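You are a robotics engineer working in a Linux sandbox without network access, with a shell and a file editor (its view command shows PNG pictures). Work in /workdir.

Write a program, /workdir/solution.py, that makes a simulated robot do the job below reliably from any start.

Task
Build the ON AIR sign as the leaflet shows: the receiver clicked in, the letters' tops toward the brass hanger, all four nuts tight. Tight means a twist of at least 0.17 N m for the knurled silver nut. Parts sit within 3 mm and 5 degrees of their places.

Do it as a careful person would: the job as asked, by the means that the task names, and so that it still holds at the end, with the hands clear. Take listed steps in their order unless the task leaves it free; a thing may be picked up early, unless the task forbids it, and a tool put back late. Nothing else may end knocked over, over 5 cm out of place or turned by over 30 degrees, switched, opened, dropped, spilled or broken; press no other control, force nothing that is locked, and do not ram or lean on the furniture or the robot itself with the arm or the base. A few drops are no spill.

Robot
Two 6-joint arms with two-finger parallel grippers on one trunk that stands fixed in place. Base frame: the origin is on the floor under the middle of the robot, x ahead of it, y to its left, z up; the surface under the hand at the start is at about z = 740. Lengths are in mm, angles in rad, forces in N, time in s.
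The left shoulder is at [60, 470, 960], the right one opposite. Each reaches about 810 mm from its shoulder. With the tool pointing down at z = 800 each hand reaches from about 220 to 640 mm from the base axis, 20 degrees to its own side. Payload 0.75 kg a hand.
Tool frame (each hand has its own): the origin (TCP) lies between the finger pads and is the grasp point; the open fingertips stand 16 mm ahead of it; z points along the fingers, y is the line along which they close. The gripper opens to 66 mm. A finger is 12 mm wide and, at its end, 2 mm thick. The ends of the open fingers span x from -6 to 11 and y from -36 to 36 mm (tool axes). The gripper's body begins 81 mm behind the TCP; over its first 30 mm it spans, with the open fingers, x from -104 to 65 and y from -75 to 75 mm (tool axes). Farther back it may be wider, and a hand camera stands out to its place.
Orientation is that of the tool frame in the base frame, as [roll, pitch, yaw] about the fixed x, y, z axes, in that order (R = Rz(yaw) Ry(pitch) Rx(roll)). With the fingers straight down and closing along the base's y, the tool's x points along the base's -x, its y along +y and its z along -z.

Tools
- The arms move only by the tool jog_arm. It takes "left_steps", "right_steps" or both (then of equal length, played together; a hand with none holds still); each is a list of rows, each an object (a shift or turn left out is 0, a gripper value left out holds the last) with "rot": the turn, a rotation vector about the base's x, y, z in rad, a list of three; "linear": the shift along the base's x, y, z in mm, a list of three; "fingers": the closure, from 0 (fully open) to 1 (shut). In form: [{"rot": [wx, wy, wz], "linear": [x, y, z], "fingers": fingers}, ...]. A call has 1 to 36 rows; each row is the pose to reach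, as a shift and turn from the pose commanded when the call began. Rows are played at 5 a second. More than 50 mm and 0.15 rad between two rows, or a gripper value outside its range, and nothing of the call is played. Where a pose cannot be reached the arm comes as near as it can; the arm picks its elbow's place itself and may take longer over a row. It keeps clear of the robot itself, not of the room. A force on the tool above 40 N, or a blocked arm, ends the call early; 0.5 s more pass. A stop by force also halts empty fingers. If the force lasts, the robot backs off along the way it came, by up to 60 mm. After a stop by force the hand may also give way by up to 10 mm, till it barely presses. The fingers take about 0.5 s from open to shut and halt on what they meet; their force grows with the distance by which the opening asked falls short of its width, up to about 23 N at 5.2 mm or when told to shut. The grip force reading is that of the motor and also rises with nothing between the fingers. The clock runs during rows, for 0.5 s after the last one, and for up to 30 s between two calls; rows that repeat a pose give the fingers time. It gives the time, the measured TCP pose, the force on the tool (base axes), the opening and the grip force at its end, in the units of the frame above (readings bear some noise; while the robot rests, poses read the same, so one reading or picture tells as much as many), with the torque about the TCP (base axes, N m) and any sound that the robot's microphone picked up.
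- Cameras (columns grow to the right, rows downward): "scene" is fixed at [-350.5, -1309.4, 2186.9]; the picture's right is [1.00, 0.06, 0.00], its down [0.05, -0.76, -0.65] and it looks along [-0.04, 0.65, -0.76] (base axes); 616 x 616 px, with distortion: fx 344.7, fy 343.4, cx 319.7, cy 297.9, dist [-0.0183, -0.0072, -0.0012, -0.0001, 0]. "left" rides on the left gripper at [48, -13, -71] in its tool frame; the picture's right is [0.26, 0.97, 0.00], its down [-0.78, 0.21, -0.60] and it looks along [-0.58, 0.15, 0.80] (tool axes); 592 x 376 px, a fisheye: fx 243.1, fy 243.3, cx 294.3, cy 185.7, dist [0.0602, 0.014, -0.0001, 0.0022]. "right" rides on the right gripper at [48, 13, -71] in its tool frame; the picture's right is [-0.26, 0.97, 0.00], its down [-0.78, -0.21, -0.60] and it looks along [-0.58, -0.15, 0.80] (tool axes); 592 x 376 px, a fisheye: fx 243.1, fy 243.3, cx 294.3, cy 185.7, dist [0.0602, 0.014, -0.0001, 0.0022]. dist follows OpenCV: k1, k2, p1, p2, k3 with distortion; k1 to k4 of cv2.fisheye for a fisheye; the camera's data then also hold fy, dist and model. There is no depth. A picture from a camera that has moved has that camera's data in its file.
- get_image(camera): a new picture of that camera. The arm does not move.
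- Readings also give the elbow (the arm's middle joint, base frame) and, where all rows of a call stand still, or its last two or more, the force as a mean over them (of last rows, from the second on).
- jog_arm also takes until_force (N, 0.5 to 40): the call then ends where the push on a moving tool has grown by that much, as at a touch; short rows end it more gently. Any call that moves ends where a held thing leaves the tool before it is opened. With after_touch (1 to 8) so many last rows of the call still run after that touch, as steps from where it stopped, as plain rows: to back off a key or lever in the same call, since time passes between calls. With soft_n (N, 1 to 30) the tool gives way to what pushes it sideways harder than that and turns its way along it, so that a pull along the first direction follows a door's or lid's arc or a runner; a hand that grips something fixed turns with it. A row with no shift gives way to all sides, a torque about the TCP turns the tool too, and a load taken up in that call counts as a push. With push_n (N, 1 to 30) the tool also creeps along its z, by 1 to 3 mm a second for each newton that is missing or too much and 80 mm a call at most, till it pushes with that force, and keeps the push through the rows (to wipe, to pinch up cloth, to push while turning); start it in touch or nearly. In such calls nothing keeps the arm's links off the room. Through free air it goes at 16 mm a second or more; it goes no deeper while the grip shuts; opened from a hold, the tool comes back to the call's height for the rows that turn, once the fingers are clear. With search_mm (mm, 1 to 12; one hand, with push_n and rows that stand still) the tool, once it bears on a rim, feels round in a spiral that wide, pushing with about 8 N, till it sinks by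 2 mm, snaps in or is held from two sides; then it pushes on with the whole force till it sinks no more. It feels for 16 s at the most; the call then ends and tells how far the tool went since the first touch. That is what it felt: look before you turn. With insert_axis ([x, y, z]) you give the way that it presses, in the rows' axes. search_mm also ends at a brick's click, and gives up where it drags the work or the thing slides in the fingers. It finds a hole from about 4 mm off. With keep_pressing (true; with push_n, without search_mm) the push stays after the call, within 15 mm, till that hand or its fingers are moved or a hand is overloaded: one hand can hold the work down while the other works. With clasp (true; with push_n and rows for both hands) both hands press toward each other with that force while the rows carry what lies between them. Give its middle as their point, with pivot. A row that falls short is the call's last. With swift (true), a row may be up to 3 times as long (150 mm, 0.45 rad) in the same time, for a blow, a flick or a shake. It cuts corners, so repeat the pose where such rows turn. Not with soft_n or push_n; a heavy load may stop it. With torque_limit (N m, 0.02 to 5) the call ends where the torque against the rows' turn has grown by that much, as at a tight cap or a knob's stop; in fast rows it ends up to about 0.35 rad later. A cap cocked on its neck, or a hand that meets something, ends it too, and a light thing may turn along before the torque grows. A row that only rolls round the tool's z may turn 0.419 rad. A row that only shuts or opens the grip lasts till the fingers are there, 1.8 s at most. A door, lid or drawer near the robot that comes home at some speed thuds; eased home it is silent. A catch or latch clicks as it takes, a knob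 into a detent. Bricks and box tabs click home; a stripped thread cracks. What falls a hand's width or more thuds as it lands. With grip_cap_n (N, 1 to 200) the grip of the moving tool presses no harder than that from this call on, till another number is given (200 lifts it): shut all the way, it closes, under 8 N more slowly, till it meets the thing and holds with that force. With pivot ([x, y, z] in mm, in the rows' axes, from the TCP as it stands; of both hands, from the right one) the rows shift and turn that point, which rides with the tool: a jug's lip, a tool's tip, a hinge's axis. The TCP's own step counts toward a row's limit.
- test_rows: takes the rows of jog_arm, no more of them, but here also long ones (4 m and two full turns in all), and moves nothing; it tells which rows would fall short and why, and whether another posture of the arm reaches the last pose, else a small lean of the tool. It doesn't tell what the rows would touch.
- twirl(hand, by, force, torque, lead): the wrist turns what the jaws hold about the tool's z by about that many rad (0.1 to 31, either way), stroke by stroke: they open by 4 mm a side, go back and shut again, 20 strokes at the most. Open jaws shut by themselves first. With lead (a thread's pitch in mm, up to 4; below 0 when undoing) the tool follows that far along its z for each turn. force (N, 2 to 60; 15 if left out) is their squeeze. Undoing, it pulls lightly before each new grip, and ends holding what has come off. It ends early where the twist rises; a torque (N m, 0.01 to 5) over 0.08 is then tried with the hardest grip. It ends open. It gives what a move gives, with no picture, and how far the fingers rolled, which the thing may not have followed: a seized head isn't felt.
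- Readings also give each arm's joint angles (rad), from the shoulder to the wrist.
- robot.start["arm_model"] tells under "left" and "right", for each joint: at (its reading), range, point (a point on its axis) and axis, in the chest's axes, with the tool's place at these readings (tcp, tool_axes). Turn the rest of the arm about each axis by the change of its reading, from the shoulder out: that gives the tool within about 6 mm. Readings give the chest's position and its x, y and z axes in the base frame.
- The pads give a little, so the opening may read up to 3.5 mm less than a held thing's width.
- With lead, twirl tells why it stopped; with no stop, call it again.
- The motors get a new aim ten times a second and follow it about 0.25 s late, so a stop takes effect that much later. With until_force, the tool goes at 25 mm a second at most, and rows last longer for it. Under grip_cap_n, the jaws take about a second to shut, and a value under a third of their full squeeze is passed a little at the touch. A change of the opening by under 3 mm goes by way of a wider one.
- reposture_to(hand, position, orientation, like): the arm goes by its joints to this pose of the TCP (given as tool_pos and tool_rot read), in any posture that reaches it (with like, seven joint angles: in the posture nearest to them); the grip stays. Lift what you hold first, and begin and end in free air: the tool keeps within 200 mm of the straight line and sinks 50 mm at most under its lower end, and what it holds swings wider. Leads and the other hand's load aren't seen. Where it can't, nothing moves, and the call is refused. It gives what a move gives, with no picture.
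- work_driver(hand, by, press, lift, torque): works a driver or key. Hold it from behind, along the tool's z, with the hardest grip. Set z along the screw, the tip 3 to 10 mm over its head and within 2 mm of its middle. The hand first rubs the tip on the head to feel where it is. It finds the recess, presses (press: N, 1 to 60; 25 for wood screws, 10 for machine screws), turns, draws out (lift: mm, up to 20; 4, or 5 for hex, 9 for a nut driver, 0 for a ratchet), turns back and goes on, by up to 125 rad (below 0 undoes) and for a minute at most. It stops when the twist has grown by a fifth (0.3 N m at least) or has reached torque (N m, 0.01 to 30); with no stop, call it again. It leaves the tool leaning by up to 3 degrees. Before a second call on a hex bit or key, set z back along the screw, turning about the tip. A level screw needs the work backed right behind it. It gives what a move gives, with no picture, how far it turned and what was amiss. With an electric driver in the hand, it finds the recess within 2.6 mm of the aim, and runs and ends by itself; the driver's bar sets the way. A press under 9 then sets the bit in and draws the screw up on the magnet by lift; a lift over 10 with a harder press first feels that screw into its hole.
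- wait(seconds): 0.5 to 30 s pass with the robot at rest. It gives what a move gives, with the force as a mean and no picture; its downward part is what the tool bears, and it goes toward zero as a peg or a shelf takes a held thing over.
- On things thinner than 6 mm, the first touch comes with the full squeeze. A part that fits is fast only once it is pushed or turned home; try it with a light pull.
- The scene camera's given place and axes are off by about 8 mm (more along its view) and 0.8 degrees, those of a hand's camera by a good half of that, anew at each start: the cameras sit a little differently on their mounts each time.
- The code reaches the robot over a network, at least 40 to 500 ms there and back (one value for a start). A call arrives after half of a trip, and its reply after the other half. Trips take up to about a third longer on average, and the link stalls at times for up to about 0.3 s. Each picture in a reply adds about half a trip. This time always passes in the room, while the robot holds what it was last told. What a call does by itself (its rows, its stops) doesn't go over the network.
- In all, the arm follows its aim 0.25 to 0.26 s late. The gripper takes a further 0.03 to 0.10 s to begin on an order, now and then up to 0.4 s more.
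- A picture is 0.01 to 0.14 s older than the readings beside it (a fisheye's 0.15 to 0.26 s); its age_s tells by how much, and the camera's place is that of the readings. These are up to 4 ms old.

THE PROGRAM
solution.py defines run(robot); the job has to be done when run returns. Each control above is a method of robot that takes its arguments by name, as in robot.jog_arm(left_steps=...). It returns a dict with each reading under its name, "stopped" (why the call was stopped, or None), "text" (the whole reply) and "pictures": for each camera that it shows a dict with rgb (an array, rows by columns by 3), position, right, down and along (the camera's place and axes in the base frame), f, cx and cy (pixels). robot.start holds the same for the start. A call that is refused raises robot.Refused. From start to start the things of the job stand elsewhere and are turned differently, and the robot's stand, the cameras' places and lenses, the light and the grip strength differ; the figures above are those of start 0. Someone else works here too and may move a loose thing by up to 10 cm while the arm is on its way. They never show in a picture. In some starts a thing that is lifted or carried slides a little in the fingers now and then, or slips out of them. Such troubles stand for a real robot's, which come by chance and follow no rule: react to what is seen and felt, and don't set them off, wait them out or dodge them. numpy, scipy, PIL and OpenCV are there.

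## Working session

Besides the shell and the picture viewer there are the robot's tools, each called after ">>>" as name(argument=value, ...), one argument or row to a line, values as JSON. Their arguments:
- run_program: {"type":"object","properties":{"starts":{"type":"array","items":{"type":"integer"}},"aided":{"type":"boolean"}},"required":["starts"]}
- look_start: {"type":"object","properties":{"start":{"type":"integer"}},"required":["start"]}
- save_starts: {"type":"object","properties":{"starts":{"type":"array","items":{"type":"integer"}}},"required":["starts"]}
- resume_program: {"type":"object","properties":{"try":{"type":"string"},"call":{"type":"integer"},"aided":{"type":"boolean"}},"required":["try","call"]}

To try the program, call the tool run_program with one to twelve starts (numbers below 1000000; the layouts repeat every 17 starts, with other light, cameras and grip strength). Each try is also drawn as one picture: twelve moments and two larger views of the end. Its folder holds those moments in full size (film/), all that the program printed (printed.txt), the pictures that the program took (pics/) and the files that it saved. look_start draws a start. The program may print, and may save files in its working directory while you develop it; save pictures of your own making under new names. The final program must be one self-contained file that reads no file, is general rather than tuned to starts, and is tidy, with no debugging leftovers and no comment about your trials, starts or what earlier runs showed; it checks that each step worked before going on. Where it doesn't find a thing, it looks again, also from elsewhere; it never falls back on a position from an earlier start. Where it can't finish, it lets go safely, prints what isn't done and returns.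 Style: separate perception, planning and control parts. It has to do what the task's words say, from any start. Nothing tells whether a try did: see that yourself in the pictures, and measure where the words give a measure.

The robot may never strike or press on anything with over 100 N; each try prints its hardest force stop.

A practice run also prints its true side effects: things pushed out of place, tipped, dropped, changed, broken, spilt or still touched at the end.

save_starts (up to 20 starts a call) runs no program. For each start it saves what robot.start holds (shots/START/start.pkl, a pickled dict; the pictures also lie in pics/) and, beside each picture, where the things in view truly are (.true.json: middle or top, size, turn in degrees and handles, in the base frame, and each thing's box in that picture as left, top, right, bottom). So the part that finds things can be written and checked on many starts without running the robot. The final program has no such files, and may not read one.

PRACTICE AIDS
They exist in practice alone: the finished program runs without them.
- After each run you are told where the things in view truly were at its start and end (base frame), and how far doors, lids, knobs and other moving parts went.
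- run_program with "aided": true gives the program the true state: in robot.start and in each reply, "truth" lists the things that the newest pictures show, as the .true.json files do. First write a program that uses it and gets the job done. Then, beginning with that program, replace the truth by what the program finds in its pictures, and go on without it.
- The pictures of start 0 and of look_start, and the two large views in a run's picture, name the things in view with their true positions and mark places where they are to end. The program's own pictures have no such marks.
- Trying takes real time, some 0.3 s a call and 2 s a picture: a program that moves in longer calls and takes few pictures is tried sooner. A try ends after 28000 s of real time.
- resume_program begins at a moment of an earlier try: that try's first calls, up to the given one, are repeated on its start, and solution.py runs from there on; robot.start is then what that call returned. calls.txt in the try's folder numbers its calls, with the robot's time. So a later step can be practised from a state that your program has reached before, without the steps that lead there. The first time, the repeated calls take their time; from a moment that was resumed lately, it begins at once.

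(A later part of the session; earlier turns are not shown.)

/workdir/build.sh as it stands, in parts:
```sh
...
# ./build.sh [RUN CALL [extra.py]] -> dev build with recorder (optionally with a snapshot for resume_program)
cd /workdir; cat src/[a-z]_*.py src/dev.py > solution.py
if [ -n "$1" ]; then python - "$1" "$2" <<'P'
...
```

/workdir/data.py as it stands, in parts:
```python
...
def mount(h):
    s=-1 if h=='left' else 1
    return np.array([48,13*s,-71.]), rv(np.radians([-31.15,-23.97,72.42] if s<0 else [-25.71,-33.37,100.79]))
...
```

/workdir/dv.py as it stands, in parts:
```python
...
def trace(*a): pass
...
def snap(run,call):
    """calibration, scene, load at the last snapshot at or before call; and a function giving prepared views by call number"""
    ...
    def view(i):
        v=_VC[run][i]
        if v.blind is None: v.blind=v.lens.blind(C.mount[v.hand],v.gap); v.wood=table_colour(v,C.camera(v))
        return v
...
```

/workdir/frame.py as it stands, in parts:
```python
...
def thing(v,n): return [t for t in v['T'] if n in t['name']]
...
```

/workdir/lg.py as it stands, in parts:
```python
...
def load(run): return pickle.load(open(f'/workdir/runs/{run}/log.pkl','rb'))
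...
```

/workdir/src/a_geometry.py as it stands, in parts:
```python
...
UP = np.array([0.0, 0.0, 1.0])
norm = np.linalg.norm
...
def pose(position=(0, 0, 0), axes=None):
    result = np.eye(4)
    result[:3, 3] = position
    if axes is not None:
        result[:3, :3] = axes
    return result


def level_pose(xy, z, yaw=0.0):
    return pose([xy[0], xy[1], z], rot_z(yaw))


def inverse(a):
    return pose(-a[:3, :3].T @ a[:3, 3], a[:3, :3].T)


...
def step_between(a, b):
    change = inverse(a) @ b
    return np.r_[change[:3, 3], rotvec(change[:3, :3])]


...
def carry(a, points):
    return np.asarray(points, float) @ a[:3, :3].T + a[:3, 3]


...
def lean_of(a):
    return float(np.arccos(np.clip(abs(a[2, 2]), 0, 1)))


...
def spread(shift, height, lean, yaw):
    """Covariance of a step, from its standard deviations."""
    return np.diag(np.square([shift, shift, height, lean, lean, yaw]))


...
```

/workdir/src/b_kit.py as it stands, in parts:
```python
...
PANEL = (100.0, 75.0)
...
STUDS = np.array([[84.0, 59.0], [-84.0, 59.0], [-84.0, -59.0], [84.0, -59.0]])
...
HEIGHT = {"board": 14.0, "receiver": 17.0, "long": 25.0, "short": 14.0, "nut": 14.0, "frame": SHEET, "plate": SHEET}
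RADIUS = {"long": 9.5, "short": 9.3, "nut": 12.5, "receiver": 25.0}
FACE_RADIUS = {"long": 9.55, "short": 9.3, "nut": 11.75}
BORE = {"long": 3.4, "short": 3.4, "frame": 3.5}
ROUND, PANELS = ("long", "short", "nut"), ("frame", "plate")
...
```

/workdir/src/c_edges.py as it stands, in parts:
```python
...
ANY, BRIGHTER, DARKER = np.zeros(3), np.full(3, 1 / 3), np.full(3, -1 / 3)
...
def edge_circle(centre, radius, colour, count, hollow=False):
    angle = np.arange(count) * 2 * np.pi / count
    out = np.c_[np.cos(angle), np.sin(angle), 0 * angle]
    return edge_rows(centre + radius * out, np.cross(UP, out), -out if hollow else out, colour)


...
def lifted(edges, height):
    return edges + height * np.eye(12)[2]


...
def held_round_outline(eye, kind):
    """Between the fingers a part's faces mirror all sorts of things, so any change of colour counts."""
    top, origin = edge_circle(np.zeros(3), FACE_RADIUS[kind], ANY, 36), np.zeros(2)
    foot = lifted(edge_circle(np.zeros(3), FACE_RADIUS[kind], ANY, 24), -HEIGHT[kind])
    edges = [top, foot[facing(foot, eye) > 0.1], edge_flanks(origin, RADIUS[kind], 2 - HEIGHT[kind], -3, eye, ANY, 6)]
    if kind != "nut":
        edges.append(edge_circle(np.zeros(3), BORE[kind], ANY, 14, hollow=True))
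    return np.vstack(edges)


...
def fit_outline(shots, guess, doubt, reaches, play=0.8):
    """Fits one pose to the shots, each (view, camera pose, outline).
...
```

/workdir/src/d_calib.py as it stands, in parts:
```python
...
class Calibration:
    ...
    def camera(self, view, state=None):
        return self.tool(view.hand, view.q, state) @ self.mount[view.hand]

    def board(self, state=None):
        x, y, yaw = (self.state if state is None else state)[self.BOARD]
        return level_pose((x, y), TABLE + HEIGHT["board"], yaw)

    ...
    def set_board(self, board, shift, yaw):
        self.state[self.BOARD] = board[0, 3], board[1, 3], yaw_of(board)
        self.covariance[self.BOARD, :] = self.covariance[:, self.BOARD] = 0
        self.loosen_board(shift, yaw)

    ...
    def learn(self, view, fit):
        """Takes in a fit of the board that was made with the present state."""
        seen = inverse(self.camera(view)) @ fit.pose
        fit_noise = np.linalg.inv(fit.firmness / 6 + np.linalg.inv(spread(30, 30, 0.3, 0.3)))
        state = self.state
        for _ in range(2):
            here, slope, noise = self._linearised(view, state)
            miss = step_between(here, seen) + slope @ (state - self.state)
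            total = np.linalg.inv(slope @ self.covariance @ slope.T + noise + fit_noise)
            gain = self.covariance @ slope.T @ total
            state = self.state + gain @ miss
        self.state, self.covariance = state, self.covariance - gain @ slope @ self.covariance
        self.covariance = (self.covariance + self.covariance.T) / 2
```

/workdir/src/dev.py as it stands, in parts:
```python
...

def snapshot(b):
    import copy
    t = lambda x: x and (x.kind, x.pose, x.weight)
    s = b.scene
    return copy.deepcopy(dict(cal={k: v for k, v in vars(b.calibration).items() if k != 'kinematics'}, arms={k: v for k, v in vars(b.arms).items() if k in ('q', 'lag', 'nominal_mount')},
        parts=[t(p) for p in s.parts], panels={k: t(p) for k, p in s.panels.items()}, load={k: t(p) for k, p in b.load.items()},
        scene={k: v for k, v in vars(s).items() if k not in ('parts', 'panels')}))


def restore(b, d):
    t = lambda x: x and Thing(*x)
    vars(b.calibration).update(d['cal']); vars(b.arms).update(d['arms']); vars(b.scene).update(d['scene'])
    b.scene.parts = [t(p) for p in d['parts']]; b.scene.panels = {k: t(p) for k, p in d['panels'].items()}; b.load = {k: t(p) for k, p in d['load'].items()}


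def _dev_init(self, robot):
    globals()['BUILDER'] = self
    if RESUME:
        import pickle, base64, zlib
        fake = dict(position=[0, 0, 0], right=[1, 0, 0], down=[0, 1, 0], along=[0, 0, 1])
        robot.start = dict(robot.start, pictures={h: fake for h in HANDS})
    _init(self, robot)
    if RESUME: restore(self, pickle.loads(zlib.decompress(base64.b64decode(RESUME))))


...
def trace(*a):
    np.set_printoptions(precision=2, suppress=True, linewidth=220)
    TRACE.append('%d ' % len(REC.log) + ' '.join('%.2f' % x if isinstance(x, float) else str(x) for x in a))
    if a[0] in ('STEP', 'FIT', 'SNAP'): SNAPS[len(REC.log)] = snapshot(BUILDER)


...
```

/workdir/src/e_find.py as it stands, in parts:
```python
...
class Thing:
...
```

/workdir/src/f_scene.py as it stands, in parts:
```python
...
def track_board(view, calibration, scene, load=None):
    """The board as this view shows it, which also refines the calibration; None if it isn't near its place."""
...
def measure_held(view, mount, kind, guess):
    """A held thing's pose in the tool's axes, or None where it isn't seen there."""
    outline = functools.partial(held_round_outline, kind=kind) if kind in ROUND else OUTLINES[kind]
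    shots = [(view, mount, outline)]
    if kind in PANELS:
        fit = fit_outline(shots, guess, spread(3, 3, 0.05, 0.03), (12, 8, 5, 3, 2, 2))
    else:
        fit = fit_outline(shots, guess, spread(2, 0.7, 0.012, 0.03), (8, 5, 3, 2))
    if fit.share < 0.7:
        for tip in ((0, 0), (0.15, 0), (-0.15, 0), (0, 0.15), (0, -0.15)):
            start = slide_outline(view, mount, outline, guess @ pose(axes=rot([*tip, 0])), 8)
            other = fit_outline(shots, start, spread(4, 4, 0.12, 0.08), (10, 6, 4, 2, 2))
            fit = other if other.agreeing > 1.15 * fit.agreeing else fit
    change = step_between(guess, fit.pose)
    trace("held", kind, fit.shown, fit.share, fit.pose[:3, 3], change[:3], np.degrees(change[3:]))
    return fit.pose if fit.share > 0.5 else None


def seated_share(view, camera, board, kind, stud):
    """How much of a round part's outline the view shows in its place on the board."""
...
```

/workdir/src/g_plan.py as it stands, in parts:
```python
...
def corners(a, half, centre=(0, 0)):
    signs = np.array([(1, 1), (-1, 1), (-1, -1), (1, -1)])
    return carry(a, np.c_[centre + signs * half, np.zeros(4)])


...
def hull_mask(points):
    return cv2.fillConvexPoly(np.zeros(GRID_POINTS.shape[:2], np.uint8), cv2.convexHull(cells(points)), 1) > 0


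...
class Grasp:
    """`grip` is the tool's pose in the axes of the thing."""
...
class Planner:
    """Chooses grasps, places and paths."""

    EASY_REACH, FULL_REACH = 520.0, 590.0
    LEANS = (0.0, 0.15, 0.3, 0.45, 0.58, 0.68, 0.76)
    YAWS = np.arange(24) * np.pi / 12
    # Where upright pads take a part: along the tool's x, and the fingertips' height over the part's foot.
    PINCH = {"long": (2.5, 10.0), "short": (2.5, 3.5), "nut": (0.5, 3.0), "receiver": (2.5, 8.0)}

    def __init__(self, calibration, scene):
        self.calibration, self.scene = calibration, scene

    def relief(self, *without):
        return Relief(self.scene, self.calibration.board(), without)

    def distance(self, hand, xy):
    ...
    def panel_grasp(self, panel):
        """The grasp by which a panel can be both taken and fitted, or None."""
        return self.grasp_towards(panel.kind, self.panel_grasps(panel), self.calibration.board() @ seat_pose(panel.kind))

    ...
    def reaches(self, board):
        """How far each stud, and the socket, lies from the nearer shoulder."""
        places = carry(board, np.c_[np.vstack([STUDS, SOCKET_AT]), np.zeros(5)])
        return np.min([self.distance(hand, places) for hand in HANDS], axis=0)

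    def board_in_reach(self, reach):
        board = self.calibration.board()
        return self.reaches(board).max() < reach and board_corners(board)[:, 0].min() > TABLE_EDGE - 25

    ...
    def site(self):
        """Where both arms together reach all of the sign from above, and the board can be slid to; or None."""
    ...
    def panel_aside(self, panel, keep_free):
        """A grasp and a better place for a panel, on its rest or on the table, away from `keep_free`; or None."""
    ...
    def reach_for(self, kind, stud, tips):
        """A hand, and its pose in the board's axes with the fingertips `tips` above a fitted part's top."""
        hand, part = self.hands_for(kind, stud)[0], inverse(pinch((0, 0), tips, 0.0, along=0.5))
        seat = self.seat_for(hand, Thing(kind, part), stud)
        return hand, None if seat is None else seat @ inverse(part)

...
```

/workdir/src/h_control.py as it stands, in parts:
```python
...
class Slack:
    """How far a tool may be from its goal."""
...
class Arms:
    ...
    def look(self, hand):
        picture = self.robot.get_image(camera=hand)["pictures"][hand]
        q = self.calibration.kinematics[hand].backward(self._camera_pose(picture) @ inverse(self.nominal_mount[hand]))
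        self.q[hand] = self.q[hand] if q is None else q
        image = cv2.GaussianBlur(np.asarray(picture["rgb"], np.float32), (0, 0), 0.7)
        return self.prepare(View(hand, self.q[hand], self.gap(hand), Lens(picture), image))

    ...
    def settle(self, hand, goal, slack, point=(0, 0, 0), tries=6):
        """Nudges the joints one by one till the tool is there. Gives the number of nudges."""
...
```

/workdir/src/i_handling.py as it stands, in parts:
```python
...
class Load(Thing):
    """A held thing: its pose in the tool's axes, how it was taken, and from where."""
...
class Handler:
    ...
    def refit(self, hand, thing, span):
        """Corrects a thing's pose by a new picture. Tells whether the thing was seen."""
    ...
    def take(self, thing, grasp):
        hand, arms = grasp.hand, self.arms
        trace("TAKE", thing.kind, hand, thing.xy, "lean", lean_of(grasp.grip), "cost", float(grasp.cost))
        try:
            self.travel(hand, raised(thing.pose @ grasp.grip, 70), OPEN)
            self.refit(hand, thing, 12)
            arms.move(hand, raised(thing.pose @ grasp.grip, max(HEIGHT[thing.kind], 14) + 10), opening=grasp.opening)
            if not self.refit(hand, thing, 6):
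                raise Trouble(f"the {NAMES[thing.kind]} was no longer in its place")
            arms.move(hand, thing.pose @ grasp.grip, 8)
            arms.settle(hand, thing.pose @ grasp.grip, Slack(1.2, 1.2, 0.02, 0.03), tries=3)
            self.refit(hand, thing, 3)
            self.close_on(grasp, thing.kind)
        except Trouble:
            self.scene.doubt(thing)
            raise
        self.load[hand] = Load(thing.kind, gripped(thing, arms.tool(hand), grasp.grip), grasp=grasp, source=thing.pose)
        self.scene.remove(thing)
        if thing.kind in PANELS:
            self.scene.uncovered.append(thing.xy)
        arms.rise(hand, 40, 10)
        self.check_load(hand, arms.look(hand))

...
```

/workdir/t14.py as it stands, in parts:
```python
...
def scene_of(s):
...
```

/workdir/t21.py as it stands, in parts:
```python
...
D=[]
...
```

View /workdir/tmp/a.png

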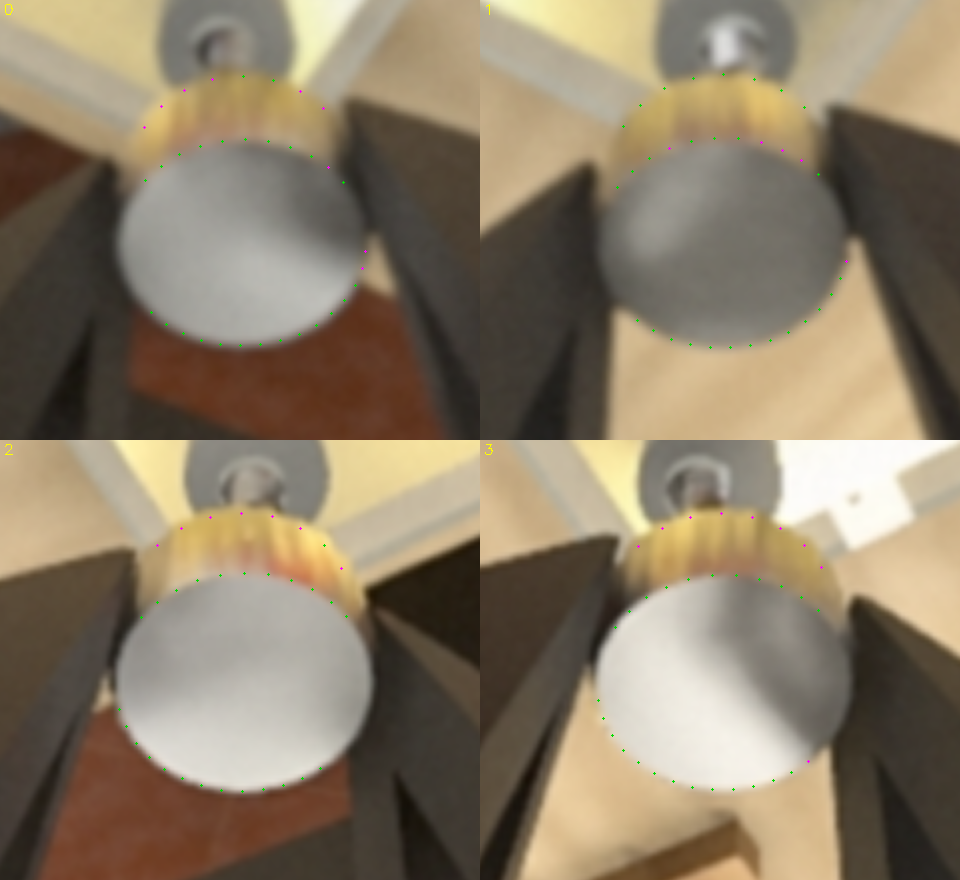

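```bash
cd /workdir && cat > t22.py <<'P'
from dv import *
exec(open('t21.py').read().split('D=[]')[0])
run='008_start2'; D=[]
L=[l.split() for l in open(f'runs/{run}/trace.txt')]
for l in L:
    if len(l)>2 and l[1]=='FIT' and l[2]=='nut':
        c=int(l[0]); C,sc,load,view=snap(run,c); h=l[4]; stud=int(l[3])
        calls=[int(m[0])+1 for m in L if len(m)>2 and m[1]=='stroke' and c<=int(m[0])<c+65][:8]
        for i in calls:
            v=view(i); n=[t for t in v.truth if 'nut' in t['name'] and t['centre'][2]>800]
            tool=C.tool(h,v.q); n=min(n,key=lambda t:norm(np.array(t['centre'])-tool[:3,3]))
            top=n['centre'][2]+7
            ld=Thing('nut',inverse(tool)@level_pose(carry(C.board(),np.r_[STUDS[stud],0]),top))
            b=track_board(v,C,sc,ld)
            if b is None or v.gap<20: continue
            tool=C.tool(h,v.q); D.append((v,C.mount[h],inverse(tool)@level_pose(carry(b,np.r_[STUDS[stud],0]),top+b[2,3]-754),h))
print(len(D))
for rf,zf,rt in [(11.75,-14,11.75),(12.5,-14,11.75),(12.5,-13.3,11.75),(12.2,-14,11.6),(11.75,-14,11.4)]:
    a=[]
    for v,m,up,h in D:
        o=functools.partial(ho,rf=rf,zf=zf,rt=rt); g=fit_outline([(v,m,o)],up,spread(2,1.5,0.003,0.03),(8,5,3,2))
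        a.append(np.r_[g.share,g.pose[:3,3]-up[:3,3],up[:3,3],h=='left'])
    a=np.array(a); print(rf,zf,rt,'R',np.median(a[a[:,-1]==0],0),'L',np.median(a[a[:,-1]==1],0),a.std(0)[1:4])
P
python t22.py; grep -h -A8 '"knurled silver nut"' shots/0/pics/000_scene.true.json | head -20 | tr -d '\n ' | cut -c1-400
```

```text
32
11.75 -14 11.75 R [ 0.8  -0.96  0.87  1.    0.84 -0.99  9.98  0.  ] L [ 0.91  0.02  0.25  1.13 -0.28 -0.16  5.73  1.  ] [0.57 0.39 0.49]
12.5 -14 11.75 R [ 0.89 -1.69  0.77  2.07  0.84 -0.99  9.98  0.  ] L [ 0.88 -0.19  0.27  1.61 -0.28 -0.16  5.73  1.  ] [0.9  0.3  0.64]
12.5 -13.3 11.75 R [ 0.94 -1.49  0.79  1.92  0.84 -0.99  9.98  0.  ] L [ 0.96 -0.19  0.28  1.38 -0.28 -0.16  5.73  1.  ] [0.77 0.31 0.52]
12.2 -14 11.6 R [ 0.91 -1.12  0.91  1.12  0.84 -0.99  9.98  0.  ] L [ 0.93  0.39  0.1   0.62 -0.28 -0.16  5.73  1.  ] [0.86 0.44 0.61]
11.75 -14 11.4 R [ 0.94 -0.3   1.09 -0.16  0.84 -0.99  9.98  0.  ] L [ 0.97  1.12 -0.13 -0.71 -0.28 -0.16  5.73  1.  ] [0.84 0.65 0.62]
{"time_s":0.0,"things":[{"name":"studdedbackboard","centre":[473.0,-115.0,774.0],"size":[200.0,174.0,69.0],"yaw":-91.0,"tilt":0,"foot_top_z":[740.0,809.0],"box":[473,283,510,318]},{"name":"goldframe","centre":[495.0,190.0,757.0],"size":[200.0,150.0,5.0],"yaw":-90.0,"tilt":0,"foot_top_z":[754.0,759.0],"box":[468,249,497,267]},{"name":"letteredclearplate","centre":[492.0,-442.0,759.0],"size":[200.0,
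```

```bash
cd /workdir && python - <<'P'
p='src/b_kit.py'; s=open(p).read()
s=s.replace('"nut": 11.75}','"nut": 11.6}'); open(p,'w').write(s)
p='src/c_edges.py'; s=open(p).read()
s=s.replace('foot = lifted(edge_circle(np.zeros(3), FACE_RADIUS[kind], ANY, 24), -HEIGHT[kind])','foot = edge_circle(-HEIGHT[kind] * UP, (FACE_RADIUS[kind] + RADIUS[kind]) / 2, ANY, 24)'); open(p,'w').write(s)
p='src/f_scene.py'; s=open(p).read()
s=s.replace('''        fit = fit_outline(shots, guess, spread(2, 0.7, 0.012, 0.03), (8, 5, 3, 2))
''','''        fit = fit_outline(shots, guess, spread(2, 1.5, 0.08, 0.03), (8, 5, 3, 2))
        if norm(step_between(guess, fit.pose)[3:5]) < 0.04:
            fit = fit_outline(shots, guess, spread(2, 0.7, 0.0005, 0.03), (8, 5, 3, 2))
''')
open(p,'w').write(s)
p='src/i_handling.py'; s=open(p).read()
s=s.replace('''            arms.settle(hand, thing.pose @ grasp.grip, Slack(1.2, 1.2, 0.02, 0.03), tries=3)
            self.refit(hand, thing, 3)
''','''            for _ in range(2):
                self.refit(hand, thing, 3)
                slack = Slack(0.7 if thing.kind == "nut" else 1.2, 1.2, 0.02, 0.03)
                if arms.settle(hand, thing.pose @ grasp.grip, slack, tries=2) == 0:
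                    break
''')
open(p,'w').write(s)
p='src/g_plan.py'; s=open(p).read()
s=s.replace('"nut": (0.5, 3.0)','"nut": (0.2, 3.0)').replace('along=0.5))','along=0.0))')
open(p,'w').write(s)

p='src/dev.py'; s=open(p).read()
a=s.index('def snapshot'); b=s.index('def _dev_init')
s=s[:a]+'''def snapshot(b):
    import copy
    t = lambda x: x and (x.kind, x.pose, x.weight)
    s = b.scene
    return copy.deepcopy(dict(cal={k: v for k, v in vars(b.calibration).items() if k != 'kinematics'}, arms={k: v for k, v in vars(b.arms).items() if k in ('q', 'lag', 'axis', 'sounds', 'nominal_mount')},
        parts=[t(p) for p in s.parts], panels={k: t(p) for k, p in s.panels.items()}, load={k: t(p) for k, p in b.load.items()},
        held={k: p and (vars(p.grasp), p.source) for k, p in b.load.items()}, job=dict(sited=b.sited, searches=b.searches),
        scene={k: v for k, v in vars(s).items() if k not in ('parts', 'panels')}))


def restore(b, d):
    t = lambda x: x and Thing(*x)
    vars(b.calibration).update(d['cal']); vars(b.arms).update(d['arms']); vars(b.scene).update(d['scene']); vars(b).update(d['job'])
    b.scene.parts = [t(p) for p in d['parts']]; b.scene.panels = {k: t(p) for k, p in d['panels'].items()}
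    b.load = {k: p and Load(*p, grasp=Grasp(**d['held'][k][0]), source=d['held'][k][1]) for k, p in d['load'].items()}


'''+s[b:]
s=s.replace("if a[0] in ('STEP', 'FIT', 'SNAP')","if a[0] in ('STEP', 'FIT', 'SNAP', 'SETBACK', 'TAKE')")
s+='''


def trace_seated(b, hand, kind, stud):
    if kind in ROUND:
        view = b.arms.look(hand); seated_share(view, b.calibration.camera(view), b.calibration.board(), kind, stud)
'''
open(p,'w').write(s)
P
cat > t23.py <<'P'
from t14 import *
for s in range(17):
    C,S,P=scene_of(s); t0=time.time(); need=not P.board_in_reach(535); g=P.site(); t1=time.time()-t0
    if g is None: print(s,'NO SITE'); continue
    C.set_board(g,1,.01); o=[]
    for k,p in S.panels.items():
        gr=P.panel_grasp(p); o.append('%s %s l%.2f c%.1f z%.1f'%(k,gr.hand[0],lean_of(gr.grip),gr.cost,gr.grip[2,3]) if gr else k+' NONE')
    t0=time.time(); pl=S.panels['plate']; r=P.panel_aside(pl,hull_mask(corners(pl.pose,PANEL))); t2=time.time()-t0
    print(s,need,'%.1fs %.1fs'%(t1,t2),g[:2,3],P.reaches(g).round(),o,pl.xy,'->',r and (r[1][:3,3],r[0].hand,lean_of(r[0].grip)))
P
python t23.py
```

```text
0 True 1.4s 1.6s [314.   0.] [495. 499. 432. 433. 526.] ['frame l l0.00 c0.1 z6.6', 'plate r l0.00 c0.5 z18.4'] [ 492. -442.] -> (array([ 500., -180.,  745.]), 'right', 0.0)
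1 True 0.6s 1.4s [326. -40.] [482. 406. 501. 512. 519.] ['frame l l0.00 c1.5 z6.6', 'plate r l0.00 c0.5 z18.4'] [ 467. -407.] -> (array([ 530., -120.,  745.]), 'right', 0.0)
2 True 1.2s 1.5s [314.   0.] [497. 497. 432. 432. 526.] ['frame l l0.00 c0.1 z6.6', 'plate r l0.00 c0.3 z18.4'] [ 552. -422.] -> (array([ 460., -350.,  759.]), 'right', 0.0)
3 True 1.2s 1.0s [326.   0.] [437. 440. 496. 513. 548.] ['frame l l0.00 c0.1 z6.6', 'plate r l0.00 c0.9 z18.4'] [ 460. -316.] -> (array([ 530., -225.,  759.]), 'right', 0.0)
4 True 0.4s 1.1s [326.   0.] [549. 445. 455. 531. 524.] ['frame l l0.00 c0.3 z6.6', 'plate r l0.00 c0.6 z18.4'] [ 428. -187.] -> (array([ 580., -225.,  759.]), 'right', 0.0)
5 True 1.5s 1.2s [314.   0.] [504. 490. 434. 432. 525.] ['frame l l0.00 c0.1 z6.6', 'plate r l0.00 c0.5 z18.4'] [ 525. -291.] -> (array([ 510., -175.,  759.]), 'right', 0.0)
6 True 1.3s 1.1s [350. -20.] [518. 523. 469. 433. 524.] ['frame l l0.00 c0.7 z6.6', 'plate r l0.00 c0.5 z18.4'] [ 432. -396.] -> (array([ 530., -275.,  759.]), 'right', 0.0)
7 True 0.4s 1.7s [314.  20.] [464. 546. 519. 425. 501.] ['frame l l0.00 c0.3 z6.6', 'plate r l0.20 c3.4 z19.8'] [ 542. -149.] -> (array([ 350., -270.,  745.]), 'right', 0.2)
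8 True 0.4s 1.2s [326. -20.] [430. 527. 553. 469. 538.] ['frame l l0.00 c0.4 z6.6', 'plate r l0.00 c0.8 z18.4'] [ 447. -309.] -> (array([ 530., -120.,  745.]), 'right', 0.0)
9 True 0.4s 1.5s [314. -20.] [425. 520. 544. 465. 532.] ['frame l l0.00 c0.4 z6.6', 'plate r l0.00 c0.6 z18.4'] [ 513. -366.] -> (array([ 290., -330.,  745.]), 'right', 0.0)
10 True 1.5s 1.4s [314.   0.] [507. 487. 435. 432. 524.] ['frame l l0.00 c0.1 z6.6', 'plate r l0.00 c0.6 z18.4'] [ 412. -294.] -> (array([ 530., -175.,  759.]), 'right', 0.0)
11 True 1.2s 1.8s [314. -20.] [482. 513. 450. 415. 508.] ['frame l l0.00 c0.2 z6.6', 'plate r l0.00 c0.4 z18.4'] [ 485. -386.] -> (array([ 530., -325.,  759.]), 'right', 0.0)
12 True 0.3s 1.1s [314.   0.] [444. 534. 530. 446. 518.] ['frame l l0.00 c0.4 z6.6', 'plate r l0.00 c0.9 z18.4'] [ 527. -372.] -> (array([ 320., -330.,  745.]), 'right', 0.0)
13 True 1.5s 1.2s [314.   0.] [499. 495. 433. 432. 526.] ['frame l l0.00 c0.1 z6.6', 'plate r l0.00 c0.6 z18.4'] [ 540. -390.] -> (array([ 460., -275.,  759.]), 'right', 0.0)
14 True 1.7s 1.3s [314.   0.] [499. 495. 433. 432. 526.] ['frame l l0.00 c0.1 z6.6', 'plate r l0.00 c0.5 z18.4'] [ 421. -315.] -> (array([ 495., -250.,  759.]), 'right', 0.0)
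15 True 0.3s 2.0s [314. -20.] [551. 461. 428. 513. 501.] ['frame l l0.00 c0.4 z6.6', 'plate r l0.00 c0.3 z18.4'] [ 321. -483.] -> (array([ 545., -375.,  759.]), 'right', 0.0)
16 True 1.4s 1.4s [326.   0.] [438. 438. 503. 506. 549.] ['frame l l0.00 c0.1 z6.6', 'plate r l0.00 c0.8 z18.4'] [ 453. -338.] -> (array([ 290., -270.,  745.]), 'right', 0.0)
```

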